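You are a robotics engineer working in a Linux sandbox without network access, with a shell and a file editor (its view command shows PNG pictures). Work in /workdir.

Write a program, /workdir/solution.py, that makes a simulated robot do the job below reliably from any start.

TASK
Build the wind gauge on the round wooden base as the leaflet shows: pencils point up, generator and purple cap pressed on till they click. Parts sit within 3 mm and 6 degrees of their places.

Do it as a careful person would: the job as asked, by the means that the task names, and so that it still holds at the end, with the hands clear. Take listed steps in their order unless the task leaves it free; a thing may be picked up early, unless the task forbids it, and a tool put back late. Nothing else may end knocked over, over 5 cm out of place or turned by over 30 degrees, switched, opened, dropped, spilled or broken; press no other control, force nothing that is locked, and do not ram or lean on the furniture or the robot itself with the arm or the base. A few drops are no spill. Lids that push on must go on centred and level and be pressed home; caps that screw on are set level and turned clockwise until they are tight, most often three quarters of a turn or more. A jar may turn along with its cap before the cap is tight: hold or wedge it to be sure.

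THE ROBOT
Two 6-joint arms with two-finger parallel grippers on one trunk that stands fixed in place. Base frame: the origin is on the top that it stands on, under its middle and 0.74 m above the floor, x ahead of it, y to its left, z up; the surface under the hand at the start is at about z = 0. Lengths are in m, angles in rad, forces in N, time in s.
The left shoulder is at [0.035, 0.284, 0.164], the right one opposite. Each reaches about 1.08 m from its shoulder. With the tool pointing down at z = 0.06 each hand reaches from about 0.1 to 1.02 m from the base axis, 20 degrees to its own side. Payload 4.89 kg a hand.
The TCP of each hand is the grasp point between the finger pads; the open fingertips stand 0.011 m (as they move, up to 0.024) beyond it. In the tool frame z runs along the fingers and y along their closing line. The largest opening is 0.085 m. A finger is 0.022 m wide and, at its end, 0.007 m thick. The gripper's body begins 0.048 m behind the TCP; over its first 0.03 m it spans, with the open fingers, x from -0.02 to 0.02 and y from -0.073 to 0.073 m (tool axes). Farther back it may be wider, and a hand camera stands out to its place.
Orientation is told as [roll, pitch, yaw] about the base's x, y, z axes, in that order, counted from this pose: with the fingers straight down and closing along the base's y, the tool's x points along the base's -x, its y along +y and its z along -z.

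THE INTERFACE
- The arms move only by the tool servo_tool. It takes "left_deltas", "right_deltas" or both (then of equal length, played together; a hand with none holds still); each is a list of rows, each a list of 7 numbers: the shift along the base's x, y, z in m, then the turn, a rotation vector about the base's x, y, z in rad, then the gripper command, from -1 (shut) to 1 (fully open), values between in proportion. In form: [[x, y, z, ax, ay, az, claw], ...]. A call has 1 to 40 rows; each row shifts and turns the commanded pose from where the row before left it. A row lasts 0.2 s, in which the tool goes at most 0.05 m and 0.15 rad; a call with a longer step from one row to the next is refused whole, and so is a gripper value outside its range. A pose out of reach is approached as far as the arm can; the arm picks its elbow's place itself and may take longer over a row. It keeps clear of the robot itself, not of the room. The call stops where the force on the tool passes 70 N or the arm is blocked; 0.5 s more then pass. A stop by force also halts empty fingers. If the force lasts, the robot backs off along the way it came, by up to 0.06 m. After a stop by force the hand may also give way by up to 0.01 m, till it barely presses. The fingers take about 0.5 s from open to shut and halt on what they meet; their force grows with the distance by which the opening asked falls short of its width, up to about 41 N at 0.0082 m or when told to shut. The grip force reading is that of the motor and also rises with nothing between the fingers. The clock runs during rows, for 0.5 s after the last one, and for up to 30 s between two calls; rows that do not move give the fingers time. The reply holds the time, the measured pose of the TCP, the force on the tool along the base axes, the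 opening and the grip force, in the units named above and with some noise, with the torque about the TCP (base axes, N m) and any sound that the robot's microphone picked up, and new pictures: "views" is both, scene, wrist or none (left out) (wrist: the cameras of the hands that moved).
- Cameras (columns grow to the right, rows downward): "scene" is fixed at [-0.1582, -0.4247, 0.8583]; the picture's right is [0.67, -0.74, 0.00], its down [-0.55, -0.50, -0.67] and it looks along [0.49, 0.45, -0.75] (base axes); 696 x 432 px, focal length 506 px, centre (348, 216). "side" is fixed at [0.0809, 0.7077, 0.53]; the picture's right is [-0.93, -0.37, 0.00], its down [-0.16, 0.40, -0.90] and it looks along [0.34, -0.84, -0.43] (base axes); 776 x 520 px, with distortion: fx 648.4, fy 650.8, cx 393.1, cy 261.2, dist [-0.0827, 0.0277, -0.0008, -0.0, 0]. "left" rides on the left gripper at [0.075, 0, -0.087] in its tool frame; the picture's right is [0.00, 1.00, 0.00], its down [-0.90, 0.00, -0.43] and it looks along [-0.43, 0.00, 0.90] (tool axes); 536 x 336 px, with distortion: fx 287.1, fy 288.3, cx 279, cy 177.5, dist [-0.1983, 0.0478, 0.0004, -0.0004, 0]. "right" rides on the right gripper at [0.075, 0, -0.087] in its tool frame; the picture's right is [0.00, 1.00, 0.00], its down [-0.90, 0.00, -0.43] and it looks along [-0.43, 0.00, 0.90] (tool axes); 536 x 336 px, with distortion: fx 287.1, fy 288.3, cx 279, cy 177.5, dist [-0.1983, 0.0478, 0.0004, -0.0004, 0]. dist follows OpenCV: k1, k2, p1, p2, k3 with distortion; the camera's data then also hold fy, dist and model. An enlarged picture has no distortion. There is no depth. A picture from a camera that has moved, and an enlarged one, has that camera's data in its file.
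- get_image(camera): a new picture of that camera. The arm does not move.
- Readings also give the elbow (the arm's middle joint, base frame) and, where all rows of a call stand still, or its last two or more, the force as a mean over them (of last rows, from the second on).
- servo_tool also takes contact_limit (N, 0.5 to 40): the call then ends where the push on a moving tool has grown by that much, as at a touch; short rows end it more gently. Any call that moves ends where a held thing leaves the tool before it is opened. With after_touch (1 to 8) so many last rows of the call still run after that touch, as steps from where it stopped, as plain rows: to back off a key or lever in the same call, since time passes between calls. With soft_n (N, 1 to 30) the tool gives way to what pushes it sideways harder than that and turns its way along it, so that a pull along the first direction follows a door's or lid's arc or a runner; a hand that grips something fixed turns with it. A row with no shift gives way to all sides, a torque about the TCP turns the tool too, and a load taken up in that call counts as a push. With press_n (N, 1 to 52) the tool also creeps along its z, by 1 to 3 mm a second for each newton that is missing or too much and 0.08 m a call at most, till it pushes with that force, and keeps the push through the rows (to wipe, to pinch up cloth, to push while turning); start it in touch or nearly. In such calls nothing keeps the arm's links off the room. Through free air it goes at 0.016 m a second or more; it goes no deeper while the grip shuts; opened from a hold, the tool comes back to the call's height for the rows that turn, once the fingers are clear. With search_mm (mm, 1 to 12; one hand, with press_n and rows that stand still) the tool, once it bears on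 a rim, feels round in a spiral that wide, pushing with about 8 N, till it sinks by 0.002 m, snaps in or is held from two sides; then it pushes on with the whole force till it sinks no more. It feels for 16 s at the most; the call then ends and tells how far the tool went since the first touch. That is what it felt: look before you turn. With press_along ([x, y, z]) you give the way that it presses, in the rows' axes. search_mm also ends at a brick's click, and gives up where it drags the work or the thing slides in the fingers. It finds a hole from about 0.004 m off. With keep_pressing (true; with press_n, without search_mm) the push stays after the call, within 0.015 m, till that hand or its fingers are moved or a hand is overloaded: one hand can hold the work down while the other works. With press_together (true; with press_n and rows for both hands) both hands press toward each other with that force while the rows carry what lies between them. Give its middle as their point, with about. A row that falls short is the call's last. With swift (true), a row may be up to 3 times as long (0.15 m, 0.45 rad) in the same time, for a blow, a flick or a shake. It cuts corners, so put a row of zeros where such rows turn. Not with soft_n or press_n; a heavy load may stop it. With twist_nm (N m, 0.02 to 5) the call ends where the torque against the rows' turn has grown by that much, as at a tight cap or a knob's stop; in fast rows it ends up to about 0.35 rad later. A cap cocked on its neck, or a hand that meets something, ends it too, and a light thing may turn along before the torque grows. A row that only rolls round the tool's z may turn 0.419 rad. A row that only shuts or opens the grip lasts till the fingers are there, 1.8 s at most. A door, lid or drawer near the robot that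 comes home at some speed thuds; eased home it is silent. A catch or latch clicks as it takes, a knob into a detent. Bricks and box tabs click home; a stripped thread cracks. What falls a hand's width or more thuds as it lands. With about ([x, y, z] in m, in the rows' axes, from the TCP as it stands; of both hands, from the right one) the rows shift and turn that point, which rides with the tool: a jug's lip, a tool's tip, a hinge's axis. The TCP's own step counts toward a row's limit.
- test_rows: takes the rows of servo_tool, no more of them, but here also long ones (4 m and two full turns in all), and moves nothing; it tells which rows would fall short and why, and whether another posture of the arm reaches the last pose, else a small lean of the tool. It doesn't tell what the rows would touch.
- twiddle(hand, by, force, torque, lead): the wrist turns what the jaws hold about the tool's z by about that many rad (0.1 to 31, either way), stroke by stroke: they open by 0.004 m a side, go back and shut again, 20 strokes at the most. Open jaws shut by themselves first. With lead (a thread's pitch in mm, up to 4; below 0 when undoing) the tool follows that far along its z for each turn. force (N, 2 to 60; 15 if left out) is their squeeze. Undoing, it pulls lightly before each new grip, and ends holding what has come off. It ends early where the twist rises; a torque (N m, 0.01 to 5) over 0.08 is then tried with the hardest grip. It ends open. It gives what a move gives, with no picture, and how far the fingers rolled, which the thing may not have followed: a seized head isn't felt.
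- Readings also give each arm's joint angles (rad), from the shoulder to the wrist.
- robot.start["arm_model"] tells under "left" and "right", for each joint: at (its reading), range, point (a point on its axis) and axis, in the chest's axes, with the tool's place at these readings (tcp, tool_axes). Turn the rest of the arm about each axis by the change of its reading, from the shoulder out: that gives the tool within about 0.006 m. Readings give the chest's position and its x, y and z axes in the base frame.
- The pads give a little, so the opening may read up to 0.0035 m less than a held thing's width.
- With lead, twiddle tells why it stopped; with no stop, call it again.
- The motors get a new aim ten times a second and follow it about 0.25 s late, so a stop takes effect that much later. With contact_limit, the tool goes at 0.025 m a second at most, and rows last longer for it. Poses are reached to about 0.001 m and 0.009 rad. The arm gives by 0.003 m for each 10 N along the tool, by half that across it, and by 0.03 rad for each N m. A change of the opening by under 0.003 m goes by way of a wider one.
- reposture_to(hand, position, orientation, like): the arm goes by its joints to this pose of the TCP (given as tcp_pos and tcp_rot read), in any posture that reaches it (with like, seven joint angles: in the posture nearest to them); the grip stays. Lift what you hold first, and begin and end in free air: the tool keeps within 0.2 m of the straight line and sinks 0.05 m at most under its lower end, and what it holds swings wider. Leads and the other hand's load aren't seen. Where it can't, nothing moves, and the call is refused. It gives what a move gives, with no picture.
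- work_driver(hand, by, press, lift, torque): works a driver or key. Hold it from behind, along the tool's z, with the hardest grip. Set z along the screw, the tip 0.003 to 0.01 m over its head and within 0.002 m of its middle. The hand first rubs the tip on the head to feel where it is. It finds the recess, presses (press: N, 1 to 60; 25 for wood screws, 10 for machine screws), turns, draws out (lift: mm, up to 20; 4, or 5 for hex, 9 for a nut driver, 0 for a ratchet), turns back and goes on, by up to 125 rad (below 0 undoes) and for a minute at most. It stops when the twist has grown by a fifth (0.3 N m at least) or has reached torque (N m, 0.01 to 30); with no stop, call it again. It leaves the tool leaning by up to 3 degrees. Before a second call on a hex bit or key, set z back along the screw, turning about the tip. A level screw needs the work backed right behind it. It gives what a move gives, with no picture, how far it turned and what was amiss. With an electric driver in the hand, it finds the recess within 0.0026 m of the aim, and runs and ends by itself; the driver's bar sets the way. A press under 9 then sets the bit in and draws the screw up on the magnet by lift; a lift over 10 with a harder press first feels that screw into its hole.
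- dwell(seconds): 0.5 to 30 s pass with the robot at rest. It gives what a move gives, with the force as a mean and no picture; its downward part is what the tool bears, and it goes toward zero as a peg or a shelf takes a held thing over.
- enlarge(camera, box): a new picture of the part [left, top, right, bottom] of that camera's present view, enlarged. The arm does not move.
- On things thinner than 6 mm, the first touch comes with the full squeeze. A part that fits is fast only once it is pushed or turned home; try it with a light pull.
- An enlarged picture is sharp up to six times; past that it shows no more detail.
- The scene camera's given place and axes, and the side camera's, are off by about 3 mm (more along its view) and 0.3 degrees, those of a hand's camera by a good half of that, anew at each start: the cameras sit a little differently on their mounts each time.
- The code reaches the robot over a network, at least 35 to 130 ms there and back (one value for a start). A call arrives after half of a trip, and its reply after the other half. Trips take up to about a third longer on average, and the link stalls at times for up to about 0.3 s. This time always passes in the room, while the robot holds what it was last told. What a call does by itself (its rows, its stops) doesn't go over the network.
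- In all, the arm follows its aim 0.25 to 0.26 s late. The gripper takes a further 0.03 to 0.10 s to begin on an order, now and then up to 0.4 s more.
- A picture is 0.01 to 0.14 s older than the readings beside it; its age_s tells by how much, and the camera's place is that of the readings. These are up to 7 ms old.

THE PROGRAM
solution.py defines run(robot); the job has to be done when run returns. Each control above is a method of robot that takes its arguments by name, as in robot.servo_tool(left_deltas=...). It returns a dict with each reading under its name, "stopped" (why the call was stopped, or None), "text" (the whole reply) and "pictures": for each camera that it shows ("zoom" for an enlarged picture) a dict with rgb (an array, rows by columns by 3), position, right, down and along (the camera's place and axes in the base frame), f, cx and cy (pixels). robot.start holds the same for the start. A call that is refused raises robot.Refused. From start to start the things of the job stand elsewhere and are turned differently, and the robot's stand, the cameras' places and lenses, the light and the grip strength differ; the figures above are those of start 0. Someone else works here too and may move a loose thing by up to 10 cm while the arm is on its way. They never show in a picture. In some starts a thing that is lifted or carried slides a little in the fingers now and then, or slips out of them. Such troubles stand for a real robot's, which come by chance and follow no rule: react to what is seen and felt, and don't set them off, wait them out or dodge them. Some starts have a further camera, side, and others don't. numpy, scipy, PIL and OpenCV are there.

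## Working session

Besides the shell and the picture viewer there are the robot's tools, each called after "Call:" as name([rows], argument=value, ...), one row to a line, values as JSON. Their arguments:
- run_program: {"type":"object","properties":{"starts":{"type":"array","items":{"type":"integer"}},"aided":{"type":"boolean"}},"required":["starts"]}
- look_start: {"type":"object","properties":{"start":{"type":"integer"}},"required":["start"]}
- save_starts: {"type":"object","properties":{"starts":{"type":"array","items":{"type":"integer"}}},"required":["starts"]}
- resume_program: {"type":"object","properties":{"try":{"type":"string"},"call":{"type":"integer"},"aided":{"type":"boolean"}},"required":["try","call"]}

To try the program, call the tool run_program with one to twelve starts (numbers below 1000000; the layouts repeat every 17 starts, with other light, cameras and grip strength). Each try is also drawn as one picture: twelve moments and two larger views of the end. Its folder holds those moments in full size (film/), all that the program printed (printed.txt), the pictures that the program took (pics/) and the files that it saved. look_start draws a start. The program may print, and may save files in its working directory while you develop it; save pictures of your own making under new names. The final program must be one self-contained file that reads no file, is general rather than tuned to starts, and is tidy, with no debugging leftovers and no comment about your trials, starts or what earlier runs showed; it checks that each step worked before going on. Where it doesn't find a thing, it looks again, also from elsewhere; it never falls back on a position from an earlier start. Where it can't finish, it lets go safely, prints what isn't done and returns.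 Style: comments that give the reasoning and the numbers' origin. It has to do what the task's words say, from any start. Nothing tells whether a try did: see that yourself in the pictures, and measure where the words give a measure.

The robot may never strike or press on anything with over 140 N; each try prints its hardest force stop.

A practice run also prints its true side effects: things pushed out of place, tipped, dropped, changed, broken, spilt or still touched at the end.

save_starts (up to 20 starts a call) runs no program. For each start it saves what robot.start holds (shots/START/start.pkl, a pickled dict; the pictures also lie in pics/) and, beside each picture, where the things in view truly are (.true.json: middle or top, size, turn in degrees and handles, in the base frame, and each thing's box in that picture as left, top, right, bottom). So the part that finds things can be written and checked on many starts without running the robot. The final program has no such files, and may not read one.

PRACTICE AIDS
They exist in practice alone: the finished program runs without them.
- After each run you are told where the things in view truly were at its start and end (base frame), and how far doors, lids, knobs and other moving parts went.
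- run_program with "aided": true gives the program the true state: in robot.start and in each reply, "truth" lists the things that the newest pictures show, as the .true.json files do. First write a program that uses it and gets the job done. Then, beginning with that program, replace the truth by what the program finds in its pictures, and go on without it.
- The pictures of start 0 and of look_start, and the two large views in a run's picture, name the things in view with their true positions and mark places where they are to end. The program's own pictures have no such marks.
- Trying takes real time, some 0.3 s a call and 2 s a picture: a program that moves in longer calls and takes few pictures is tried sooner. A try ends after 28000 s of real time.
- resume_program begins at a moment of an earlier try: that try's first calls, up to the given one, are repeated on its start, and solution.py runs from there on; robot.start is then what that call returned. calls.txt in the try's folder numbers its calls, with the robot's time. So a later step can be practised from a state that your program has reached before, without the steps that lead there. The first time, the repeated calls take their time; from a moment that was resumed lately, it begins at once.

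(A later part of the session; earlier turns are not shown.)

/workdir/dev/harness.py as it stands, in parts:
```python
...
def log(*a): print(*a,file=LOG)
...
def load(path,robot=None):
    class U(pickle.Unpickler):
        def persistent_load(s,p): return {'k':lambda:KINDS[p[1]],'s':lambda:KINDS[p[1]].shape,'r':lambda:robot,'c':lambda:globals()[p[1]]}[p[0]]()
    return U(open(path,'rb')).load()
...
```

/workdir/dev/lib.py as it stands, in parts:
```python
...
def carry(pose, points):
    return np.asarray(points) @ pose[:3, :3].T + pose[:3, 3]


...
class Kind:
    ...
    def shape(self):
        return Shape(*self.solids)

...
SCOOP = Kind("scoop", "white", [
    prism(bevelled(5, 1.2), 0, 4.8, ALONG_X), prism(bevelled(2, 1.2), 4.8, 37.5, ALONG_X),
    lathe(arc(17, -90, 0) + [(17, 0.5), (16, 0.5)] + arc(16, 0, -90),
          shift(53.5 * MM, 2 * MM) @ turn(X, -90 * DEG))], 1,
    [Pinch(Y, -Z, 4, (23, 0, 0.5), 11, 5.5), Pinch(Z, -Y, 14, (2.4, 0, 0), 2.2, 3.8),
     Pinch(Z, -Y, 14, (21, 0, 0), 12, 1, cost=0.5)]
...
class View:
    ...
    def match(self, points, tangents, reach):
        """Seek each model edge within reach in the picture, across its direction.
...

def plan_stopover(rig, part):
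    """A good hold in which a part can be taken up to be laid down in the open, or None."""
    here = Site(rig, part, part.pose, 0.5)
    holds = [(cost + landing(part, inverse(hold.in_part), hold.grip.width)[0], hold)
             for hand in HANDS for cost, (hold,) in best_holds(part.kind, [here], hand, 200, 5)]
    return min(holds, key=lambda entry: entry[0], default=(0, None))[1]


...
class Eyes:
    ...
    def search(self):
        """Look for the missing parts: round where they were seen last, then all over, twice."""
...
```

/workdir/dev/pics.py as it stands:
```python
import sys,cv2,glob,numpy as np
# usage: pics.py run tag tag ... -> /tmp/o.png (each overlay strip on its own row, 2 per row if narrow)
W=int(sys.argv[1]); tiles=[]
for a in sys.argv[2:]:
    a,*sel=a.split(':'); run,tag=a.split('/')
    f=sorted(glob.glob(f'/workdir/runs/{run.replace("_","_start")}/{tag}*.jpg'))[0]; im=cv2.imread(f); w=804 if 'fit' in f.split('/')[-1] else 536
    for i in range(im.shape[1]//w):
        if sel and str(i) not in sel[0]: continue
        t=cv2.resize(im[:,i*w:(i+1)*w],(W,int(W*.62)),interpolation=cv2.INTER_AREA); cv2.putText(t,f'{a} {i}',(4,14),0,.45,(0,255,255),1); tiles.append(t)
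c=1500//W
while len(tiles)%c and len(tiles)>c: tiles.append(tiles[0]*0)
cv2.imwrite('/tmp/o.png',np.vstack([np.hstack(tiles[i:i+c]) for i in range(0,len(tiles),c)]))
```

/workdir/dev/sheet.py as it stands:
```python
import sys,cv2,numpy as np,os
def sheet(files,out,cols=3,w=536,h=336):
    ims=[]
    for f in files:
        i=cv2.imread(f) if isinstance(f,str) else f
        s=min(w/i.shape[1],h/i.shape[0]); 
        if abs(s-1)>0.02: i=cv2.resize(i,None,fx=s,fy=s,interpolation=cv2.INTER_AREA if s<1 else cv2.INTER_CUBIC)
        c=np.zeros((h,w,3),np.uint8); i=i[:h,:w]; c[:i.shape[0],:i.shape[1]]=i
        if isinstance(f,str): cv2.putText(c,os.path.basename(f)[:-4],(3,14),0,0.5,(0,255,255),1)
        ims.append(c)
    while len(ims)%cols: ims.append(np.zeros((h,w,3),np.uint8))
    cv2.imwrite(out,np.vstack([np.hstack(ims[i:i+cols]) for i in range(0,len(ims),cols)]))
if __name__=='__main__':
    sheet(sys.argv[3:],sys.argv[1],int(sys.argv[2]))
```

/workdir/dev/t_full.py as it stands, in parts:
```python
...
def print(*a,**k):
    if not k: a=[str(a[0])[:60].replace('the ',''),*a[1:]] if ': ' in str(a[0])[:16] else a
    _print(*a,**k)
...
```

```bash
cd /workdir; dev/lg 023_21 '#614 ' '#640 ' all | cut -c1-330; python dev/pics.py 800 023_21/fit611_163:0 023_21/fit611_163:1 023_21/fit611_163:2
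```

```text
   #614 t1262.5 r 2r d[-0.24 -0.87 -0.02] c-0.01 {'press_n': 1} -> [164.2 -35.   25.7] F[0.5, 0.0, 0.1] op42.1 
   #615 t1263.9 r 3r d[0. 0. 0.] c-1.00 {} -> [164.4 -35.2  26.7] F[-0.3, -0.1, 2.33] op30.4 
   #616 t1264.8 r 7r d[ 0.  0. 60.] c-1.00 {'soft_n': 30} -> [163.6 -34.6  29.7] F[-3.8, -1.2, 7.0] op27.7 stopped in row 2 (right hand): the force on the tool passed its limit at 70 N (the readings a
      TEXT ['stops so far: 1, the hardest at 70 N', 'stopped in row 2 (right hand): the force on the tool passed its limit at 70 N (the readings are from after the stop); the commanded pose is now the
 > hand_over
   #617 t1266.4 r 15r d[224.26 226.07 102.21] c-1.00 {} -> [226.3  27.4  54.1] F[0.3, 0.0, -0.9] op0.0 stopped in row 5 (right hand): the held thing left the tool; the commanded pose is now the measur
      TEXT ['stops so far: 1, the hardest at 70 N', 'stopped in row 5 (right hand): the held thing left the tool; the commanded pose is now the measured one'] ['stops so far', 'stopped in row 5 (right
  SETBACK the scoop slipped out of the right hand
 > scan
   #618 t1269.6 r 12r d[-69.74 -11.95 237.72] c0.04 {} -> [155.8  16.6 292.3] F[-0.05, 0.21, 0.27] op44.1 
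      TEXT ['stops so far: 1, the hardest at 70 N'] ['stops so far']
   #619 t1272.0 l 9r d[ -83.23 -112.77  -83.  ] c0.04 {} -> [349.7  68.7 208.9] F[-0.15, -0.32, 0.07] op44.3 
      TEXT ['stops so far: 1, the hardest at 70 N'] ['stops so far']
      TEXT ['stops so far: 1, the hardest at 70 N'] ['stops so far']
   rec622_164_green at[419.35 -61.53  23.7 ] tilt103 ev-9 like[0.] err44.9 t0.4
   rec623_165_green at[338.37 -32.41 101.61] tilt80 ev2 like[nan] err46.2 t1.1
   rec624_166_blue at[387.19 -44.24  39.22] tilt175 ev-23 like[0.24] err55.6 t1.2
   rec625_167_blue at[397.3  -38.22  40.41] tilt76 ev-22 like[0.25] err49.3 t1.1
   rec626_168_blue at[360.1  -44.28  58.42] tilt78 ev5 like[nan] err38.3 t4.0
   rec627_169_orange at[390.19 -57.19  26.36] tilt82 ev5 like[0.41] err104.9 t1.3
   rec628_170_orange at[381.08 -65.05  43.56] tilt73 ev13 like[nan] err89.7 t0.7
   rec629_171_red at[227.39  57.34  16.96] tilt88 ev76 like[0.74] err8.5 t2.3
   rec630_172_white at[264.07 -31.95  59.71] tilt84 ev21 like[0.47] err101.7 t3.7
   rec630_173_metal at[304.15 -31.24  28.15] tilt111 ev28 like[nan] err101.0 t1.0
   rec630_174_black at[305.52 -35.28  35.  ] tilt78 ev17 like[nan] err94.9 t0.3
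   rec631_175_white at[266.55 116.7   41.14] tilt94 ev16 like[0.45] err78.0 t2.7
   rec631_176_metal at[250.76 120.07  26.36] tilt81 ev-5 like[0.32] err209.4 t1.4
   rec631_177_black at[256.24 103.93  26.07] tilt111 ev46 like[0.83] err240.7 t1.1
 > scan
 > scan
 > inspect
   #632 t1290.2 l 11r d[ -91.48   23.21 -121.79] c0.04 {} -> [259.5  91.9  86.7] F[0.11, 0.08, -0.16] op44.3 
      TEXT ['stops so far: 1, the hardest at 70 N'] ['stops so far']
      TEXT ['stops so far: 1, the hardest at 70 N'] ['stops so far']
   rec634_178_red at[225.86  55.72  12.93] tilt88 ev5 like[0.74] err5.2 t5.9
   rec636_179_yellow at[317.35  77.79  49.81] tilt150 ev4 like[0.53] err12.6 t4.0
   #637 t1298.0 r 12r d[-159.19 -154.95   97.08] c0.04 {} -> [  -2.2 -139.2  388.7] F[-0.14, -0.22, 0.28] op44.1 
      TEXT ['stops so far: 1, the hardest at 70 N'] ['stops so far']
   #638 t1302.6 l 20r d[-46.44 -80.24  -4.37] c0.04 {} -> [210.5  10.3  83.4] F[0.06, -0.18, 0.06] op44.3 
      TEXT ['stops so far: 1, the hardest at 70 N'] ['stops so far']
      TEXT ['stops so far: 1, the hardest at 70 N'] ['stops so far']
   rec640_180_red at[224.4   58.58   8.96] tilt89 ev-80 like[0.82 0.84] err0.7 t6.6
 plan inf 2.2s
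 > loosen
   #642 t1317.5 l 21r d[-213.89  128.35  305.88] c0.04 {} -> [ -1.9 137.1 386.7] F[-0.28, -0.09, 0.3] op44.3 
      TEXT ['stops so far: 1, the hardest at 70 N'] ['stops so far']
   #643 t1321.7 r 18r d[ 256.94  188.58 -271.28] c-1.00 {} -> [253.   50.4 117.8] F[0.17, 0.32, -0.25] op0.0 
      TEXT ['stops so far: 1, the hardest at 70 N'] ['stops so far']
   #644 t1326.7 r 22r d[  1.74  -0.82 -80.38] c-1.00 {'soft_n': 30, 'contact_limit': 5} -> [254.7  50.   38.1] F[0.1, -0.2, -0.2] op0.0 
      TEXT ['stops so far: 1, the hardest at 70 N'] ['stops so far']
   #645 t1332.5 r 26r d[-49.96  -0.42  -0.68] c-1.00 {'soft_n': 30, 'contact_limit': 5} -> [205.7  49.9  38.1] F[-0.1, 0.2, 1.0] op0.0 
      TEXT ['stops so far: 1, the hardest at 70 N'] ['stops so far']
   #646 t1333.5 r 2r d[3. 0. 0.] c-1.00 {'soft_n': 30} -> [207.6  50.3  38.1] F[0.1, 0.4, 0.2] op0.0 
      TEXT ['stops so far: 1, the hardest at 70 N'] ['stops so far']
 > let_go
   #647 t1334.7 r 3r d[0. 0. 0.] c-1.00 {} -> [207.6  50.3  38.1] F[-0.01, -0.1, -0.18] op0.0 
      TEXT ['stops so far: 1, the hardest at 70 N'] ['stops so far']
   #648 t1336.3 r 5r d[ 0.09  0.06 30.  ] c-1.00 {'soft_n': 30} -> [207.8  50.3  67.8] F[-0.1, 0.2, 0.7] op0.0 
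      TEXT ['stops so far: 1, the hardest at 70 N'] ['stops so far']
  SETBACK the scoop had to be moved to get a grip on it
 > scan
 > scan
 > inspect
   #649 t1339.5 r 11r d[-29.25  26.37  27.28] c0.04 {} -> [179.4  76.4  95.3] F[0.1, 0.2, 0.1] op44.0 
      TEXT ['stops so far: 1, the hardest at 70 N'] ['stops so far']
      TEXT ['stops so far: 1, the hardest at 70 N'] ['stops so far']
   rec651_181_red at[194.28  58.28   8.48] tilt89 ev29 like[0.79] err0.9 t2.8
   #653 t1346.2 r 13r d[-11.15  36.48 -21.35] c0.04 {} -> [167.5 112.8  74. ] F[0.2, 0.0, 0.29] op44.0 
      TEXT ['stops so far: 1, the hardest at 70 N'] ['stops so far']
      TEXT ['stops so far: 1, the hardest at 70 N'] ['stops so far']
   rec655_182_red at[194.45  58.37   8.83] tilt88 ev48 like[0.75 0.79] err0.8 t5.7
 plan inf 4.2s
 > loosen
   #657 t1365.8 r 27r d[ 62.52 -37.37  43.52] c-1.00 {} -> [230.1  76.1 116.4] F[-0.46, -0.06, 0.16] op0.0 
      TEXT ['stops so far: 1, the hardest at 70 N'] ['stops so far']
   #658 t1370.6 r 21r d[ -0.08  -0.67 -78.98] c-1.00 {'soft_n': 30, 'contact_limit': 5} -> [230.3  76.2  38.3] F[1.1, -1.0, -0.2] op0.0 
      TEXT ['stops so far: 1, the hardest at 70 N'] ['stops so far']
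   #659 t1376.6 r 27r d[-43.58 -25.77  -0.88] c-1.00 {'soft_n': 30, 'contact_limit': 5} -> [186.6  49.6  38.7] F[0.0, 0.2, -0.2] op0.0 
      TEXT ['stops so far: 1, the hardest at 70 N'] ['stops so far']
   #660 t1377.6 r 2r d[2.6 1.5 0. ] c-1.00 {'soft_n': 30} -> [189.   51.1  38.6] F[0.1, -0.3, 0.2] op0.0 
      TEXT ['stops so far: 1, the hardest at 70 N'] ['stops so far']
 > let_go
   #661 t1378.8 r 3r d[0. 0. 0.] c-1.00 {} -> [189.   51.1  38.6] F[-0.02, 0.12, -0.02] op0.0 
      TEXT ['stops so far: 1, the hardest at 70 N'] ['stops so far']
   #662 t1380.2 r 4r d[-0.18  0.07 30.  ] c-1.00 {'soft_n': 30} -> [188.3  51.   68.1] F[0.6, -0.7, 0.2] op0.0 
      TEXT ['stops so far: 1, the hardest at 70 N'] ['stops so far']
  SETBACK the scoop had to be moved to get a grip on it
 > scan
 > scan
 > inspect
   #663 t1384.1 r 14r d[ 1.22 23.27 14.25] c0.04 {} -> [189.5  73.9  81.5] F[-0.32, -0.03, -0.01] op43.9 
      TEXT ['stops so far: 1, the hardest at 70 N'] ['stops so far']
      TEXT ['stops so far: 1, the hardest at 70 N'] ['stops so far']
   rec665_183_red at[178.58  48.61   8.27] tilt88 ev127 like[0.81] err0.9 t4.2
   rec667_184_white at[243.8   16.85  23.57] tilt5 ev11 like[0.39] err48.4 t4.8
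   rec667_185_metal at[275.06  48.86  29.77] tilt107 ev30 like[0.5] err145.6 t1.3
   rec667_186_black at[244.75  26.5   27.5 ] tilt94 ev31 like[0.71] err172.4 t0.5
   #668 t1395.1 r 20r d[-36.88  29.24  -7.75] c0.04 {} -> [152.8 103.   75.1] F[0.11, -0.14, 0.11] op43.9 
      TEXT ['stops so far: 1, the hardest at 70 N'] ['stops so far']
      TEXT ['stops so far: 1, the hardest at 70 N'] ['stops so far']
   rec670_187_red at[178.98  48.54   8.97] tilt86 ev235 like[0.7  0.77] err0.5 t13.7
 plan inf 3.2s
 > loosen
   #672 t1413.8 r 16r d[ 208.45 -194.14  216.72] c0.04 {} -> [363.4 -90.9 290.3] F[0.12, -0.26, 0.09] op43.9 
      TEXT ['stops so far: 1, the hardest at 70 N'] ['stops so far']
   #673 t1420.0 l 28r d[ 180.78 -140.16 -281.18] c-1.00 {} -> [178.7  -3.  106.8] F[-0.05, -0.14, 0.03] op0.1 
      TEXT ['stops so far: 1, the hardest at 70 N'] ['stops so far']
   #674 t1425.0 l 22r d[  0.28  -0.16 -81.38] c-1.00 {'soft_n': 30, 'contact_limit': 5} -> [178.7  -3.2  25.3] F[-0.8, 0.4, 0.8] op0.1 
      TEXT ['stops so far: 1, the hardest at 70 N'] ['stops so far']
   #675 t1431.0 l 27r d[ 0.28 50.04  0.12] c-1.00 {'soft_n': 30, 'contact_limit': 5} -> [178.7  46.6  25.4] F[-0.4, 0.3, 0.0] op0.1 
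      TEXT ['stops so far: 1, the hardest at 70 N'] ['stops so far']
   #676 t1432.0 l 2r d[ 0. -3.  0.] c-1.00 {'soft_n': 30} -> [178.4  43.6  25.2] F[-0.4, 0.4, 0.2] op0.1 
      TEXT ['stops so far: 1, the hardest at 70 N'] ['stops so far']
 > let_go
   #677 t1433.2 l 3r d[0. 0. 0.] c-1.00 {} -> [178.5  43.6  25.2] F[0.2, -0.08, -0.11] op0.1 
      TEXT ['stops so far: 1, the hardest at 70 N'] ['stops so far']
   #678 t1435.0 l 6r d[ 0.18 -0.   45.  ] c-1.00 {'soft_n': 30} -> [178.1  43.9  70.4] F[-0.7, -0.6, -0.2] op0.1 
      TEXT ['stops so far: 1, the hardest at 70 N'] ['stops so far']
  SETBACK the scoop had to be moved to get a grip on it
 > scan
 > scan
 > inspect
   #679 t1437.5 r 7r d[ 72.65 -89.61   1.52] c0.04 {} -> [ 433.6 -182.5  292.5] F[-0.02, -0.06, 0.07] op43.9 
      TEXT ['stops so far: 1, the hardest at 70 N'] ['stops so far']
   #680 t1440.3 l 11r d[ 1.06  8.15 17.44] c0.04 {} -> [178.5  51.8  88.4] F[-0.06, -0.04, 0.22] op44.1 
      TEXT ['stops so far: 1, the hardest at 70 N'] ['stops so far']
      TEXT ['stops so far: 1, the hardest at 70 N'] ['stops so far']
   rec682_188_red at[180.46  90.8    8.28] tilt88 ev123 like[0.8] err1.2 t1.3
   #684 t1451.8 l 38r d[-0.22 19.77  4.6 ] c0.04 {} -> [180.2  71.2  92.5] F[0.16, -0.31, 0.11] op44.1 
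      TEXT ['stops so far: 1, the hardest at 70 N'] ['stops so far']
      TEXT ['stops so far: 1, the hardest at 70 N'] ['stops so far']
   rec686_189_red at[180.68  90.47   8.93] tilt89 ev269 like[0.86 0.81] err0.6 t5.8
 plan 9.4 3.7s
     right w34 lean2 az29 tip[59.63  0.95 -5.14] gap4 so0.04 c0.2+4.4
     right w34 lean45 az-145 tip[59.63  0.95 -5.14] gap4 so0.1 c0.2+4.4
     left w4 lean45 az-126 tip[23.03  0.    0.59] gap4 so0.1 c0.4+0.2
     left w4 lean15 az91 tip[23.03  0.    0.59] gap4 so0.04 c0.4+0.2
 > pick
   #688 t1462.8 l 13r d[181.05  20.34 199.32] c0.04 {} -> [360.3  91.6 291.3] F[-0.46, 0.12, 0.33] op44.1 
      TEXT ['stops so far: 1, the hardest at 70 N'] ['stops so far']
   #689 t1467.8 r 22r d[-268.34  250.39 -227.22] c0.04 {} -> [166.6  69.1  65.4] F[-0.2, 0.08, 0.02] op43.9 
      TEXT ['stops so far: 1, the hardest at 70 N'] ['stops so far']
      TEXT ['stops so far: 1, the hardest at 70 N'] ['stops so far']
   fit691_190_scoop moved[ 0.05 -0.03  0.01 -0.48 -0.75  0.05] at[193.45 123.48   5.26] tilt87.9 sc[0.67 0.85 0.82]
 > close_on
   #692 t1470.9 r 5r d[ -1.65  -0.48 -10.1 ] c-0.01 {'soft_n': 30, 'contact_limit': 5} -> [165.2  69.3  55.7] F[0.1, 0.6, 0.6] op41.3 
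      TEXT ['stops so far: 1, the hardest at 70 N'] ['stops so far']
   #693 t1473.3 r 9r d[  1.25  -0.13 -30.27] c-0.01 {'soft_n': 30, 'contact_limit': 5} -> [166.4  69.   25. ] F[-0.7, 0.3, 0.0] op41.3 
      TEXT ['stops so far: 1, the hardest at 70 N'] ['stops so far']
   #694 t1474.7 r 3r d[0. 0. 0.] c-1.00 {} -> [166.4  70.1  28.5] F[-1.14, -0.17, 6.99] op27.1 
      TEXT ['stops so far: 1, the hardest at 70 N'] ['stops so far']
 > let_go
   #695 t1476.9 r 3r d[0. 0. 0.] c-0.01 {} -> [166.3  69.8  29.6] F[-0.01, -0.39, 0.23] op42.2 
      TEXT ['stops so far: 1, the hardest at 70 N'] ['stops so far']
   #696 t1478.3 r 4r d[-1.64 -0.81 29.94] c-0.01 {'soft_n': 30} -> [165.   69.1  59.6] F[-0.4, 0.1, -0.3] op42.2 
      TEXT ['stops so far: 1, the hardest at 70 N'] ['stops so far']
  SETBACK the fingers did not close on the scoop as planned
 > scan
 > scan
 > inspect
   #697 t1481.2 r 9r d[-5.27  1.31 32.73] c0.04 {} -> [160.   70.1  92.8] F[-0.19, -0.07, -0.01] op43.9 
      TEXT ['stops so far: 1, the hardest at 70 N'] ['stops so far']
      TEXT ['stops so far: 1, the hardest at 70 N'] ['stops so far']
   rec699_191_red at[189.42  86.82  18.15] tilt86 ev74 like[0.61] err10.3 t2.9
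   #701 t1488.8 r 17r d[-163.19 -208.35  296.48] c0.04 {} -> [  -4.2 -138.4  387.1] F[-0.12, -0.05, 0.16] op43.9 
      TEXT ['stops so far: 1, the hardest at 70 N'] ['stops so far']
   #702 t1494.0 l 23r d[-180.79 -113.67 -207.42] c0.04 {} -> [179.  -20.9  83.8] F[-0.32, 0.08, -0.32] op44.1 
      TEXT ['stops so far: 1, the hardest at 70 N'] ['stops so far']
      TEXT ['stops so far: 1, the hardest at 70 N'] ['stops so far']
   rec704_192_red at[186.55  90.76   8.76] tilt90 ev151 like[0.82 0.84] err0.6 t11.5
 plan 9.4 2.1s
     right w34 lean2 az16 tip[56.56  0.65 -2.57] gap4 so0.04 c0.2+4.4
     right w34 lean45 az-145 tip[56.56  0.65 -2.57] gap4 so0.1 c0.2+4.4
     left w4 lean45 az-126 tip[23.03  0.    0.59] gap4 so0.1 c0.4+0.2
     left w4 lean15 az91 tip[23.03  0.    0.59] gap4 so0.04 c0.4+0.2
 > pick
   #706 t1506.0 l 16r d[182.35 112.44 207.92] c0.04 {} -> [362.4  91.3 292.6] F[0.08, 0.07, 0.15] op44.1 
      TEXT ['stops so far: 1, the hardest at 70 N'] ['stops so far']
   #707 t1510.2 r 18r d[ 175.27  211.03 -321.49] c0.04 {} -> [174.4  73.9  65.7] F[0.07, 0.22, -0.19] op43.9 
      TEXT ['stops so far: 1, the hardest at 70 N'] ['stops so far']
      TEXT ['stops so far: 1, the hardest at 70 N'] ['stops so far']
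   fit709_193_scoop moved[ 0.02 -0.11  0.05 -0.26 -0.59 -0.01] at[206.4  119.99   5.17] tilt89.1 sc[0.76 0.78 0.84]
 > close_on
   #710 t1513.4 r 5r d[ -3.59  -0.55 -10.28] c-0.01 {'soft_n': 30, 'contact_limit': 5} -> [170.4  73.4  56.2] F[0.5, 0.6, -0.8] op42.0 
      TEXT ['stops so far: 1, the hardest at 70 N'] ['stops so far']
   #711 t1515.8 r 9r d[  1.46   0.61 -30.66] c-0.01 {'soft_n': 30, 'contact_limit': 5} -> [172.2  73.9  25.2] F[-0.1, 0.4, -0.7] op42.0 
      TEXT ['stops so far: 1, the hardest at 70 N'] ['stops so far']
   #712 t1517.2 r 3r d[0. 0. 0.] c-1.00 {} -> [172.2  74.2  26.2] F[-0.24, -0.37, 2.09] op30.8 
      TEXT ['stops so far: 1, the hardest at 70 N'] ['stops so far']
   #713 t1519.2 r 7r d[ 0.  0. 60.] c-1.00 {'soft_n': 30} -> [172.2  74.2  85.2] F[0.0, 0.4, 0.6] op23.8 
      TEXT ['stops so far: 1, the hardest at 70 N'] ['stops so far']
 > hand_over
   #714 t1523.7 l 7r d[73.65 89.61 -0.78] c0.04 {} -> [436.  181.4 290.3] F[0.1, -0.08, -0.25] op44.1 
      TEXT ['stops so far: 1, the hardest at 70 N'] ['stops so far']
   #715 t1530.7 r 32r d[ 244.66 -255.06   46.99] c-1.00 {} -> [ 416.7 -183.   132.1] F[0.01, 0.38, -0.21] op23.8 
      TEXT ['stops so far: 1, the hardest at 70 N'] ['stops so far']
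   #716 t1534.7 l 17r d[-119.85 -329.12  -91.44] c0.04 {} -> [ 314.5 -147.9  198.6] F[-0.14, -0.17, 0.28] op44.1 
      TEXT ['stops so far: 1, the hardest at 70 N'] ['stops so far']
      TEXT ['stops so far: 1, the hardest at 70 N'] ['stops so far']
      TEXT ['stops so far: 1, the hardest at 70 N'] ['stops so far']
   fit720_194_scoop moved[-5.72  1.45 -3.15 -0.29 -0.15 -0.11] at[ 372.42 -221.32  103.5 ] tilt47.5 sc[0.69 0.3 ]
  SETBACK the scoop does not show in the fingers
 > put_down
   #721 t1542.0 l 17r d[-245.25  283.9    43.15] c0.04 {} -> [ 70.8 136.2 241.7] F[-0.42, 0.13, 0.01] op44.1 
      TEXT ['stops so far: 1, the hardest at 70 N'] ['stops so far']
   #722 t1547.6 r 25r d[-142.99  413.99   -1.32] c-1.00 {} -> [275.6 231.9 129.6] F[-0.05, 0.4, -0.18] op23.8 
      TEXT ['stops so far: 1, the hardest at 70 N'] ['stops so far']
   #723 t1552.6 r 22r d[ -1.89  -0.81 -81.21] c-1.00 {'soft_n': 30, 'contact_limit': 5} -> [273.6 231.7  47.8] F[-0.1, -0.1, -0.7] op23.8 
      TEXT ['stops so far: 1, the hardest at 70 N'] ['stops so far']
   #724 t1554.4 r 6r d[0. 0. 0.] c-1.00 {'press_n': 2} -> [273.7 231.8  44.9] F[0.15, 0.23, 1.1] op23.8 
      TEXT ['stops so far: 1, the hardest at 70 N'] ['stops so far']
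   #725 t1556.2 r 6r d[0. 0. 0.] c-1.00 {'press_n': 2} -> [273.7 231.8  44.9] F[0.08, 0.31, 1.67] op23.8 
      TEXT ['stops so far: 1, the hardest at 70 N'] ['stops so far']
 > let_go
   #726 t1557.6 r 3r d[0. 0. 0.] c-0.16 {} -> [273.6 232.   44. ] F[0.01, 0.19, 0.38] op35.7 
      TEXT ['stops so far: 1, the hardest at 70 N'] ['stops so far']
   #727 t1559.4 r 6r d[-0.13  0.23 45.  ] c-0.16 {'soft_n': 30} -> [273.6 231.5  88.8] F[-0.7, -0.2, -0.3] op35.7 
      TEXT ['stops so far: 1, the hardest at 70 N'] ['stops so far']
   #728 t1560.9 l 4r d[-1.55 -0.1   0.15] c0.04 {} -> [ 68.4 135.5 242.8] F[0.1, -0.15, 0.04] op44.1 
      TEXT ['stops so far: 1, the hardest at 70 N'] ['stops so far']
   #729 t1565.2 r 18r d[-117.14 -216.05  203.02] c0.04 {} -> [155.1  15.2 292.1] F[-0.33, -0.06, 0.06] op44.2 
      TEXT ['stops so far: 1, the hardest at 70 N'] ['stops so far']
end call 729 pics 235 real 2458 in calls 1677
```

View /tmp/o.png

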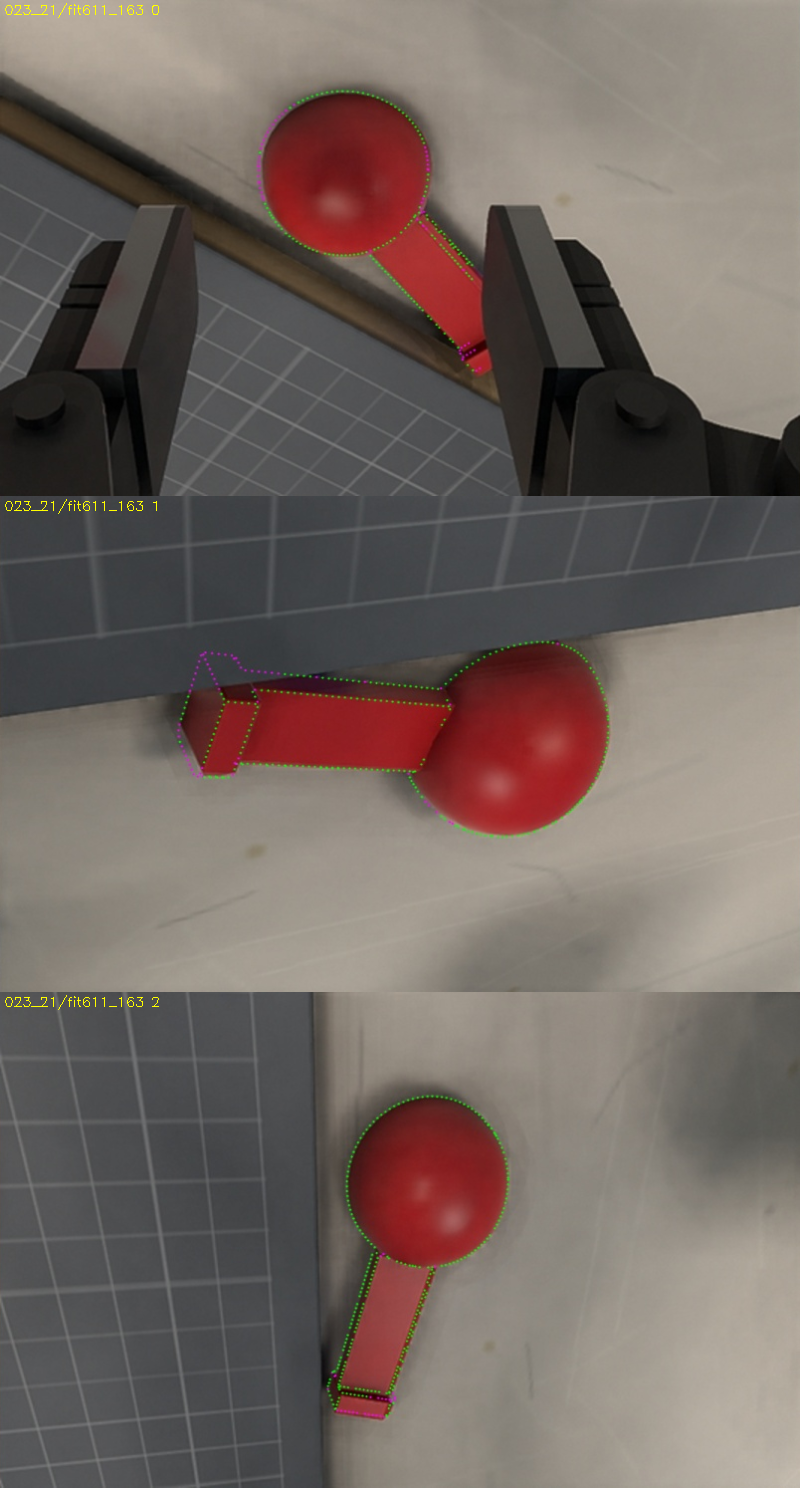

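```bash
cd /workdir; cat > dev/e_grips.py <<'E'
from ld import *
import re
pat=sys.argv[1]; kindname=sys.argv[2]
for f in sorted(glob.glob(f'runs/{pat}*/log.txt')):
    L=open(f).read().split('\n'); d=os.path.dirname(f); plan=None
    for i,l in enumerate(L):
        if l.startswith(' plan'): plan=L[i+1].strip() if 'inf' not in l else 'stopover'
        if l==' > pick':
            seg=[]
            for m in L[i+1:]:
                if m.startswith('=====') or m==' > pick' or m==' > inspect': break
                seg.append(m)
            fit=[re.search(r'fit\S+',m).group(0) for m in seg if m.startswith('   fit')]
            if not fit or kindname not in fit[0]: continue
            pose=load(f'{d}/{fit[0]}.pkl')[2]
            ops=[(m.split()[2],re.search(r'op([\d.]+)',m).group(1),re.search(r'F\[.*, (\S+)\]',m).group(1)) for m in seg if re.match(r'   #.* c-1.00 ',m)]
            sb=[m[14:50] for m in seg if 'SETBACK' in m]
            print(d[-2:],fit[0][3:7],'mouth%+.1f'%pose[2,1],'z%2.0f'%(carry(pose,SCOOP.shape.middle)[2]*1000),re.sub(r' az\S+| so\S+','',plan)[:62].replace('  ',' '),' '.join(o[1] for o in ops[:3]),'Fz',ops[0][2] if ops else '',sb[:1] or '')
E
dev/py dev/e_grips.py 023 scoop
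```

```text
18 511_ mouth+1.0 z19 right w34 lean38 tip[51.93 -1.55 -1.32] gap4 c0.6+1.8 33.9 33.9 33.9 Fz 0.05 
18 556_ mouth+0.9 z19 left w34 lean38 tip[50.93 3.18 -2.15] gap4 c0.6+2.3 32.7 32.7 32.7 Fz 0.59 
18 599_ mouth+1.0 z23 left w34 lean20 tip[52.22 -4.26 0. ] gap4 c0.3+1.9 33.7 33.7 33.7 Fz 0.19 ['hands cannot meet']
18 623_ mouth+1.0 z19 left w34 lean20 tip[51.02 -4.06 0.9 ] gap4 c0.3+1.7 31.6 31.6 31.6 Fz 0.17 
18 698_ mouth+1.0 z 6 right w34 lean9 tip[55.74 -4.05 -1.88] gap4 c0.3+2.1 33.6 33.6 33.6 Fz 0.31 ['right arm fell short of its goal: ou']
18 726_ mouth+1.0 z19 right w34 lean6 tip[52.15 -4.86 0.49] gap4 c0.2+1.8 31.6 31.6 31.6 Fz -0.07 
19 473_ mouth+1.0 z18 right w14 lean11 tip[-5.6 -0.46 0. ] gap4 c0.2+2.0 13.5 13.5 13.5 Fz 0.51 
19 526_ mouth+0.9 z15 left w34 lean43 tip[48.47 1.33 -4.22] gap4 c0.6+1.9 33.6 33.6 33.6 Fz 0.3 
19 569_ mouth+1.0 z19 left w34 lean20 tip[51.02 -4.06 0.9 ] gap4 c0.3+1.7 31.5 31.5 31.5 Fz 0.12 
19 621_ mouth+1.0 z10 right w14 lean11 tip[-5.45 -1.63 0. ] gap4 c0.2+2.1 13.7 13.7 13.7 Fz 0.47 
21 532_ mouth+1.0 z 6 right w34 lean36 tip[51.4 -2.24 -1.76] gap4 c0.6+1.7 33.5 33.5 0.0 Fz -0.23 ['scoop slipped out of the right hand']
21 572_ mouth-1.0 z 9 right w34 lean13 tip[59.49 -1.21 -5.03] gap2 c1.7+3.7 28.9 Fz 5.77 ['fingers did not close on the scoop a']
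21 590_ mouth-1.0 z 9 right w34 lean2 tip[59.63 0.76 -5.14] gap4 c0.2+4.6 31.1 0.0 Fz 1.95 ['scoop slipped out of the right hand']
21 611_ mouth-1.0 z 8 right w34 lean1 tip[59.63 1.13 -5.14] gap4 c0.2+4.3 30.4 27.7 0.0 Fz 2.33 ['scoop slipped out of the right hand']
21 691_ mouth-1.0 z 9 right w34 lean2 tip[59.63 0.95 -5.14] gap4 c0.2+4.4 27.1 Fz 6.99 ['fingers did not close on the scoop a']
21 709_ mouth-1.0 z 9 right w34 lean2 tip[56.56 0.65 -2.57] gap4 c0.2+4.4 30.8 23.8 23.8 Fz 2.09 ['scoop does not show in the fingers']
22 461_ mouth+1.0 z19 left w34 lean20 tip[56.6 -2.65 -1.13] gap4 c0.3+2.3 31.7 31.7 31.7 Fz 0.05 
22 516_ mouth+0.9 z14 left w34 lean44 tip[48.54 6.  -4.17] gap4 c1.0+2.5 33.5 33.5 33.0 Fz -0.06 
22 568_ mouth+1.0 z18 left w34 lean20 tip[51.02 -4.06 0.9 ] gap4 c0.3+1.7 31.6 31.6 31.6 Fz -0.07 
22 654_ mouth+0.6 z22 left w34 lean35 tip[50.93 7.8 -2.16] gap2 c2.0+5.3 28.2 Fz 5.47 ['fingers did not close on the scoop a']
22 671_ mouth+0.9 z24 right w14 lean33 tip[-4.89 -3.37 0. ] gap4 c0.5+2.3 13.8 13.8 13.8 Fz -0.06 
23 492_ mouth+1.0 z19 left w34 lean39 tip[48.53 -0.33 -4.17] gap4 c0.8+1.8 33.4 33.4 33.4 Fz -0.01 
23 570_ mouth+1.0 z11 left w14 lean10 tip[-9.6 -0.83 0. ] gap4 c0.2+3.2 0.3 Fz -0.12 ['fingers did not close on the scoop a']
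23 595_ mouth+1.0 z18 left w34 lean38 tip[51.74 -1.8 -1.48] gap4 c0.8+1.7 33.7 33.7 33.7 Fz 0.31 
25 474_ mouth+1.0 z18 right w34 lean5 tip[52.06 -4.86 0. ] gap4 c0.2+1.8 33.7 33.7 33.7 Fz -0.19 ['right arm fell short of its goal: ou']
25 500_ mouth+1.0 z18 left w34 lean52 tip[48.75 1.54 -3.98] gap4 c0.9+1.9 33.7 33.7 33.7 Fz 0.16 
25 541_ mouth+0.1 z33 left w4 lean17 tip[23.03 0.  0.59] gap4 c0.2+0.2 4.1 4.1 4.1 Fz 0.27 
25 582_ mouth+1.0 z18 left w34 lean20 tip[51.02 -4.06 0.9 ] gap4 c0.3+1.7 31.0 31.0 31.0 Fz -0.03 
25 636_ mouth+1.0 z 6 left w34 lean20 tip[51.02 -4.06 0.9 ] gap4 c0.3+1.7 31.3 31.3 31.3 Fz 0.26 ['right arm fell short of its goal: st']
25 663_ mouth+1.0 z18 left w34 lean20 tip[51.02 -4.06 0.9 ] gap4 c0.3+1.7 31.5 31.5 31.5 Fz 0.55 ['scoop does not go in']
25 786_ mouth+0.4 z22 right w4 lean26 tip[23.03 0.  0.59] gap4 c0.3+0.2 4.0 4.0 4.0 Fz 0.96 
27 515_ mouth+1.0 z19 left w34 lean21 tip[51.02 -4.06 0.9 ] gap4 c0.3+1.7 31.5 31.5 31.5 Fz 0.62 
27 571_ mouth+1.0 z19 left w14 lean10 tip[-5.6 -0.68 0. ] gap4 c0.3+1.9 13.5 13.5 13.5 Fz 0.47 
27 643_ mouth+1.0 z 7 left w34 lean35 tip[53.85 -4.78 -0.13] gap4 c0.6+1.9 31.7 31.7 31.7 Fz 0.01 ['hands cannot meet']
27 667_ mouth+1.0 z19 left w34 lean20 tip[51.02 -4.06 0.9 ] gap4 c0.4+1.7 31.7 31.7 31.7 Fz -0.07 
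28 483_ mouth+1.0 z19 right w34 lean6 tip[52.15 -4.86 0.49] gap4 c0.2+1.8 31.6 31.6 31.6 Fz 0.23 
28 536_ mouth+1.0 z19 left w34 lean52 tip[49.67 2.23 -3.22] gap4 c1.0+1.9 33.5 33.5 33.5 Fz 0.07 
28 576_ mouth+1.0 z18 left w34 lean20 tip[51.02 -4.06 0.9 ] gap4 c0.4+1.7 31.6 31.6 31.6 Fz 0.12 
28 632_ mouth+1.0 z10 left w14 lean3 tip[-9.6 -3.38 0. ] gap4 c0.2+1.8 13.4 13.4 13.4 Fz 0.18 ['amera can get a view of that spot']
28 677_ mouth+0.4 z22 right w4 lean24 tip[23.03 0.  0.59] gap4 c0.4+0.2 4.2 4.2 4.2 Fz 0.37 
29 460_ mouth+1.0 z10 left w14 lean3 tip[-9.6 -3.42 0. ] gap4 c0.3+1.8 0.2 Fz 0.0 ['fingers did not close on the scoop a']
29 510_ mouth+1.0 z 7 right w34 lean51 tip[46.94 4.79 -5.5 ] gap4 c0.9+2.4 33.7 33.7 33.7 Fz 0.06 
29 554_ mouth+1.0 z18 right w34 lean10 tip[45.98 -5.5  2.74] gap4 c0.4+2.9 31.9 31.9 31.9 Fz 0.22 
29 609_ mouth+1.0 z18 left w34 lean21 tip[51.02 -4.06 0.9 ] gap4 c0.3+1.7 31.6 31.6 31.0 Fz 0.02 ['fingers met something on the way to ']
29 644_ mouth+1.0 z19 left w34 lean38 tip[51.89 -1.6 -1.35] gap4 c0.6+1.7 33.3 33.3 33.3 Fz -0.15 
29 696_ mouth+1.0 z 6 left w34 lean37 tip[51.56 -2.03 -1.63] gap4 c0.7+1.7 33.5 33.5 33.5 Fz 0.11 ['amera can get a view of that spot']
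29 730_ mouth+1.0 z19 left w34 lean37 tip[51.39 -2.25 -1.77] gap4 c0.5+1.7 33.4 33.4 33.4 Fz 0.09 ['amera can get a view of that spot']
29 761_ mouth+1.0 z19 left w34 lean38 tip[51.75 -1.78 -1.47] gap4 c0.5+1.7 33.6 33.6 33.6 Fz -0.1 ['amera can get a view of that spot']
29 791_ mouth+1.0 z19 left w34 lean37 tip[51.57 -2.02 -1.62] gap4 c0.5+1.7 33.6 33.6 33.6 Fz 0.19 ['amera can get a view of that spot']
29 822_ mouth+1.0 z19 left w34 lean52 tip[48.47 1.33 -4.22] gap4 c0.9+1.9 33.6 33.6 33.6 Fz 0.02 ['amera can get a view of that spot']
29 852_ mouth+1.0 z19 left w34 lean52 tip[48.47 1.33 -4.22] gap4 c0.9+1.9 33.6 33.6 33.6 Fz -0.08 ['amera can get a view of that spot']
29 884_ mouth+1.0 z19 left w34 lean52 tip[48.47 1.33 -4.22] gap4 c0.9+1.9 33.5 33.5 33.5 Fz -0.08 ['amera can get a view of that spot']
29 915_ mouth+1.0 z18 left w34 lean52 tip[48.47 1.33 -4.22] gap4 c0.9+1.9 33.6 33.6 33.6 Fz -0.17 ['amera can get a view of that spot']
29 945_ mouth+1.0 z19 left w34 lean53 tip[48.47 1.33 -4.22] gap4 c0.9+1.9 33.7 33.7 33.7 Fz 0.12 ['amera can get a view of that spot']
30 474_ mouth+1.0 z19 left w34 lean9 tip[55.36 -5.9 -1.56] gap4 c0.2+2.0 33.7 33.7 32.4 Fz -0.24 
30 524_ mouth+1.0 z 7 left w34 lean23 tip[49.52 -0.5 -3.34] gap4 c0.6+1.9 33.5 33.5 33.5 Fz 0.09 
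30 567_ mouth+1.0 z18 left w34 lean20 tip[51.02 -4.06 0.9 ] gap4 c0.3+1.7 31.5 31.5 31.5 Fz 0.06 
30 618_ mouth-1.0 z 9 left w14 lean2 tip[-9.6  3.45 0. ] gap4 c0.3+1.8 14.1 0.0 Fz -0.1 ['scoop slipped out of the left hand']
30 637_ mouth-0.9 z12 left w14 lean29 tip[-4.77 -4.16 -0. ] gap2 c2.1+3.4 0.0 Fz 0.07 ['fingers did not close on the scoop a']
30 673_ mouth-1.0 z 9 left w14 lean2 tip[-5.6 -1.88 -0. ] gap4 c0.2+3.9 0.0 Fz 0.56 ['fingers did not close on the scoop a']
32 707_ mouth+1.0 z19 right w34 lean53 tip[48.47 1.33 -4.22] gap4 c1.1+1.9 33.7 33.7 33.7 Fz 0.08 
32 752_ mouth+1.0 z19 left w34 lean20 tip[51.02 -4.06 0.9 ] gap4 c0.4+1.7 31.7 31.7 31.7 Fz 0.15 
32 805_ mouth+0.9 z 8 left w34 lean18 tip[55.52 -5.14 -1.69] gap4 c0.4+2.0 33.5 33.5 33.5 Fz 0.51 
33 493_ mouth+1.0 z18 left w34 lean53 tip[48.96 1.7 -3.81] gap4 c1.0+1.9 33.8 33.8 33.8 Fz -0.06 
33 535_ mouth+1.0 z18 left w34 lean38 tip[48.53 -0.33 -4.17] gap4 c0.6+1.8 33.5 33.5 32.8 Fz -0.11 
33 595_ mouth+1.0 z 6 left w14 lean10 tip[-5.6 -0.06 0. ] gap4 c0.2+2.1 13.6 13.6 13.6 Fz 0.06 
33 648_ mouth+1.0 z18 right w34 lean20 tip[51.02 -4.06 0.9 ] gap4 c0.3+1.7 31.6 31.6 31.6 Fz 0.0 ['hands cannot meet']
33 675_ mouth+1.0 z19 left w34 lean38 tip[51.45 -2.18 -1.72] gap4 c0.7+1.7 33.3 33.3 33.3 Fz 0.18 ['amera can get a view of that spot']
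33 706_ mouth+1.0 z18 left w34 lean38 tip[52.12 -1.3 -1.15] gap4 c0.6+1.8 33.7 33.7 32.5 Fz 0.0 ['amera can get a view of that spot']
33 738_ mouth+1.0 z18 left w34 lean38 tip[51.91 -1.57 -1.33] gap4 c0.6+1.8 33.4 33.4 33.4 Fz 0.07 ['amera can get a view of that spot']
33 770_ mouth+1.0 z18 left w34 lean37 tip[51.92 -1.57 -1.33] gap4 c0.6+1.8 33.7 33.7 0.0 Fz 0.3 ['scoop slipped out of the left hand']
33 794_ mouth+0.4 z22 stopover 3.9 3.9 0.0 Fz 0.29 ['scoop slipped out of the left hand']
```

```bash
cd /workdir; sed -n 1,175p src/45_vision.py; python - <<'E'
import json,glob
for f in sorted(glob.glob('/workdir/shots/*/pics/000_scene.true.json'),key=lambda f:int(f.split('/')[3]))[:17]:
    d=json.load(open(f)); d=d if isinstance(d,list) else d.get('things',d)
    L=[t for t in d if 'leaflet' in t['name']]; B=[t for t in d if t['name']=='tower base']
    if L and B: print(f.split('/')[3],[round(a-b,3) for a,b in zip(L[0]['centre'],B[0]['centre'])],{k:v for k,v in L[0].items() if k in('size','turn','turned','yaw_deg')})
E
```

```text
# --------------------------------------------------------------------------------------------
# Measuring in pictures

def camera_frame(picture):
    axes = Rotation.from_matrix(np.c_[picture["right"], picture["down"], picture["along"]])
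    return frame(axes.as_matrix(), picture["position"])


def sample(image, pixels):
    """The image's values at an array [rows, columns, 2] of pixel positions."""
    return cv2.remap(image, np.float32(pixels), None, cv2.INTER_LINEAR, borderMode=cv2.BORDER_REPLICATE)


def relative_slopes(rgb):
    """The colours' gradients along x and y, relative to the brightness there."""
    scale = 8 * (cv2.GaussianBlur(rgb.max(2), (0, 0), 6) + 40)[..., None]
    return [cv2.Sobel(rgb, -1, dx, 1 - dx) / scale for dx in (1, 0)]


def clearness(rise):
    """How sure an edge with that relative gradient is, from 0 to 1."""
    excess = np.maximum(rise - 0.004, 0)  # 0.004 is the grain's share
    return excess / (excess + 0.015)


# Hue (degrees), saturation and brightness, least and most: what the parts show under warm and
# cold, dim and glaring light, with some room to spare.
TINTS = {"red": ((-15, 0.5, 0.1), (10, 1, 1)), "orange": ((11, 0.56, 0.1), (33, 1, 1)),
         "yellow": ((28, 0.42, 0.1), (55, 1, 1)), "green": ((105, 0.3, 0.1), (165, 1, 1)),
         "blue": ((205, 0.36, 0.1), (235, 1, 1)), "purple": ((258, 0.24, 0.1), (320, 1, 1)),
         "white": ((-20, 0, 0.28), (340, 0.3, 1)), "metal": ((-20, 0, 0.12), (340, 0.3, 1)),
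         "black": ((-20, 0, 0), (340, 0.35, 0.36)), "wood": ((22, 0.2, 0.15), (55, 0.6, 1))}
GREYS = ("white", "metal", "black")


def shades(colour):
    """The colours that one can be mistaken for."""
    return next(family for family in (GREYS, ("wood", "yellow", "orange"), (colour,)) if colour in family)


def grown(mask, pixels):
    size = 2 * int(np.ceil(pixels)) + 1
    return cv2.dilate(np.uint8(mask), cv2.getStructuringElement(cv2.MORPH_ELLIPSE, (size, size))) > 0


def distinct(spots, along, cell):
    """One of each bunch of edge points that a picture can't tell apart, by place and direction."""
    directions = np.round(np.arctan2(along[:, 1], along[:, 0]) * 3 / np.pi) % 3
    return np.sort(np.unique(np.c_[np.round(spots / cell), directions] @ (1 << 22, 4, 1), return_index=True)[1])


def in_sight(points, eye, arms, blockers):
    """Which of the points neither an arm (tool pose, opening, balls) nor a blocker hides from the eye."""
    shown = np.ones(len(points), bool)
    for tool, opening, centres, radii in arms:
        along = np.clip(unit(points - eye) @ (centres - eye).T, 0, length(points - eye)[:, None])
        shown &= np.all(length(centres - eye) ** 2 - along ** 2 > radii ** 2, 1)
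        middles, halves = gripper_boxes(opening)
        count = 6 if length(eye - tool[:3, 3]) < 0.125 else 10  # a camera doesn't see itself
        middles = np.r_[middles[:count], middles[:count] * (1, -1, 1)]
        halves = np.tile(halves[:count], (2, 1)) + 0.8 * MM
        local = carry(inverse(tool), points)[:, None]
        enter, leave = box_crossing(local - middles, carry(inverse(tool), eye) - local, halves)
        shown &= ~np.any(enter < np.minimum(leave, 1), 1)
    for thing in blockers:
        if shown.any():
            back = inverse(thing.pose)
            shown[shown] = ~thing.shape.hides(carry(back, points[shown]), carry(back, eye))
    return shown


class View:
    """An enlarged picture (which has no distortion), with its camera and where the arms were."""
    interest = np.ones((1, 1), np.float32)  # how much the edges count at each pixel

    def __init__(self, picture, hand, mount, mount_error, arms):
        self.rgb = np.float32(picture["rgb"])
        self.hand, self.arms = hand, arms
        # The picture's axes have more digits than the tool's. But its place is off by an amount
        # that doesn't turn with the hand, so the place is taken from the TCP's.
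        self.told = camera_frame(picture)
        self.told[:3, 3] = arms[HANDS.index(hand)][0][:3, 3] - self.told[:3, :3] @ inverse(mount)[:3, 3]
        self.camera = self.told @ mount_error
        # The given centre counts from the picture's corner, array indices from a pixel's middle.
        self.focal, self.centre = picture["f"], np.array([picture["cx"], picture["cy"]]) - 0.5

    @property
    def eye(self):
        return self.camera[:3, 3]

    @cached_property
    def slopes(self):
        return [slope * self.interest[..., None] for slope in relative_slopes(cv2.GaussianBlur(self.rgb, (0, 0), 1.0))]

    def without_lines(self, scale):
        """The picture without the mat's grid, whose lines are 0.6 mm wide; scale is in pixels a metre."""
        return cv2.morphologyEx(self.rgb, cv2.MORPH_OPEN, np.ones((2 * int(0.6 * MM * scale) + 3,) * 2))

    @cached_property
    def hsv(self):
        hsv = cv2.cvtColor(cv2.GaussianBlur(self.rgb, (0, 0), 0.8) / 256, cv2.COLOR_RGB2HSV)
        hsv[..., 0] = (hsv[..., 0] + 20) % 360 - 20
        return hsv

    def tinted(self, colours):
        return np.any([cv2.inRange(self.hsv, *TINTS[colour]) for colour in colours], 0)

    def within(self, mask):
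        """The same picture, in which only the edges within a mask count."""
        view = copy(self)
        vars(view).pop("slopes", None)
        view.interest = self.interest * mask
        return view

    def only(self, colours):
        return self.within(grown(self.tinted(colours), 1 + self.focal / 250))

    def silhouette(self, things, margin):
        """The pixels that things cover, with a margin round them."""
        rows, columns = self.rgb.shape[:2]
        covered = np.zeros((rows, columns), bool)
        for thing in things:
            pixels, depths = self.project(thing.points())
            if depths.min() > 0.02:
                mask = np.zeros((rows + 2, columns + 2), bool)
                mask[tuple(np.clip(pixels + 1.5, 0, (columns + 1, rows + 1)).astype(int).T[::-1])] = True
                covered |= grown(mask[1:-1, 1:-1], 1 + (margin + MM) * self.focal / depths.mean())
        return covered

    def project(self, points):
        local = carry(inverse(self.camera), points)
        return self.centre + self.focal * local[..., :2] / local[..., 2:], local[..., 2]

    def rays(self, pixels):
        flat = (np.asarray(pixels) - self.centre) / self.focal
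        return unit(np.concatenate([flat, np.ones_like(flat[..., :1])], -1) @ self.camera[:3, :3].T)

    def on_level(self, pixels, height):
        """The points at that height which the pixels show."""
        rays = self.rays(pixels)
        return self.eye + rays * ((height - self.eye[2]) / rays[..., 2:])

    def shows(self, points, blockers=()):
        """Which of the points are in the picture, and hidden neither by an arm nor by a blocker."""
        pixels, depths = self.project(points)
        shown = (depths > 0) & np.all((pixels > 3) & (pixels < np.subtract(self.rgb.shape[1::-1], 4)), 1)
        shown[shown] = in_sight(points[shown], self.eye, self.arms, blockers)
        return shown

    def edges_of(self, shape, pose, blockers=()):
        """The points and tangents, in the shape's frame, of the edges that this picture shows."""
        points, normals, tangents = shape.edges(carry(inverse(pose), self.eye))
        shown = self.shows(carry(pose, points + 0.1 * MM * normals), blockers)
        points, tangents = points[shown], tangents[shown]
        pixels, ahead = (self.project(carry(pose, each))[0] for each in (points, points + MM * tangents))
        kept = distinct(pixels, ahead - pixels, 3)
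        return points[kept], tangents[kept]

    def match(self, points, tangents, reach):
        """Seek each model edge within reach in the picture, across its direction.

        Returns how far off it is found (in metres at its distance), how clear it is there
        (0 to 1), and the direction in space in which that offset counts.
        """
        pixels, depths = self.project(points)
        along = unit(self.project(points + 0.1 * MM * tangents)[0] - pixels)
        across = along[:, ::-1] * (1, -1)
        span = max(reach * self.focal / np.median(depths), 2.0)
        steps = np.linspace(-span, span, 2 * int(np.ceil(span)) + 3)
        dx, dy = (sample(slope, pixels[:, None] + steps[:, None] * across[:, None]) for slope in self.slopes)
        rise, skew = (length(dx * way[:, :1, None] + dy * way[:, 1:, None]) for way in (across, along))
        before, here, after = rise[:, :-2], rise[:, 1:-1], rise[:, 2:]
        offsets = steps[1:-1] + (steps[1] - steps[0]) * np.clip(
            (before - after) / np.minimum(2 * (before - 2 * here + after), -1e-9), -0.5, 0.5)
        clear = clearness(here - 1.5 * skew[:, 1:-1]) * ((here > before) & (here >= after))
```

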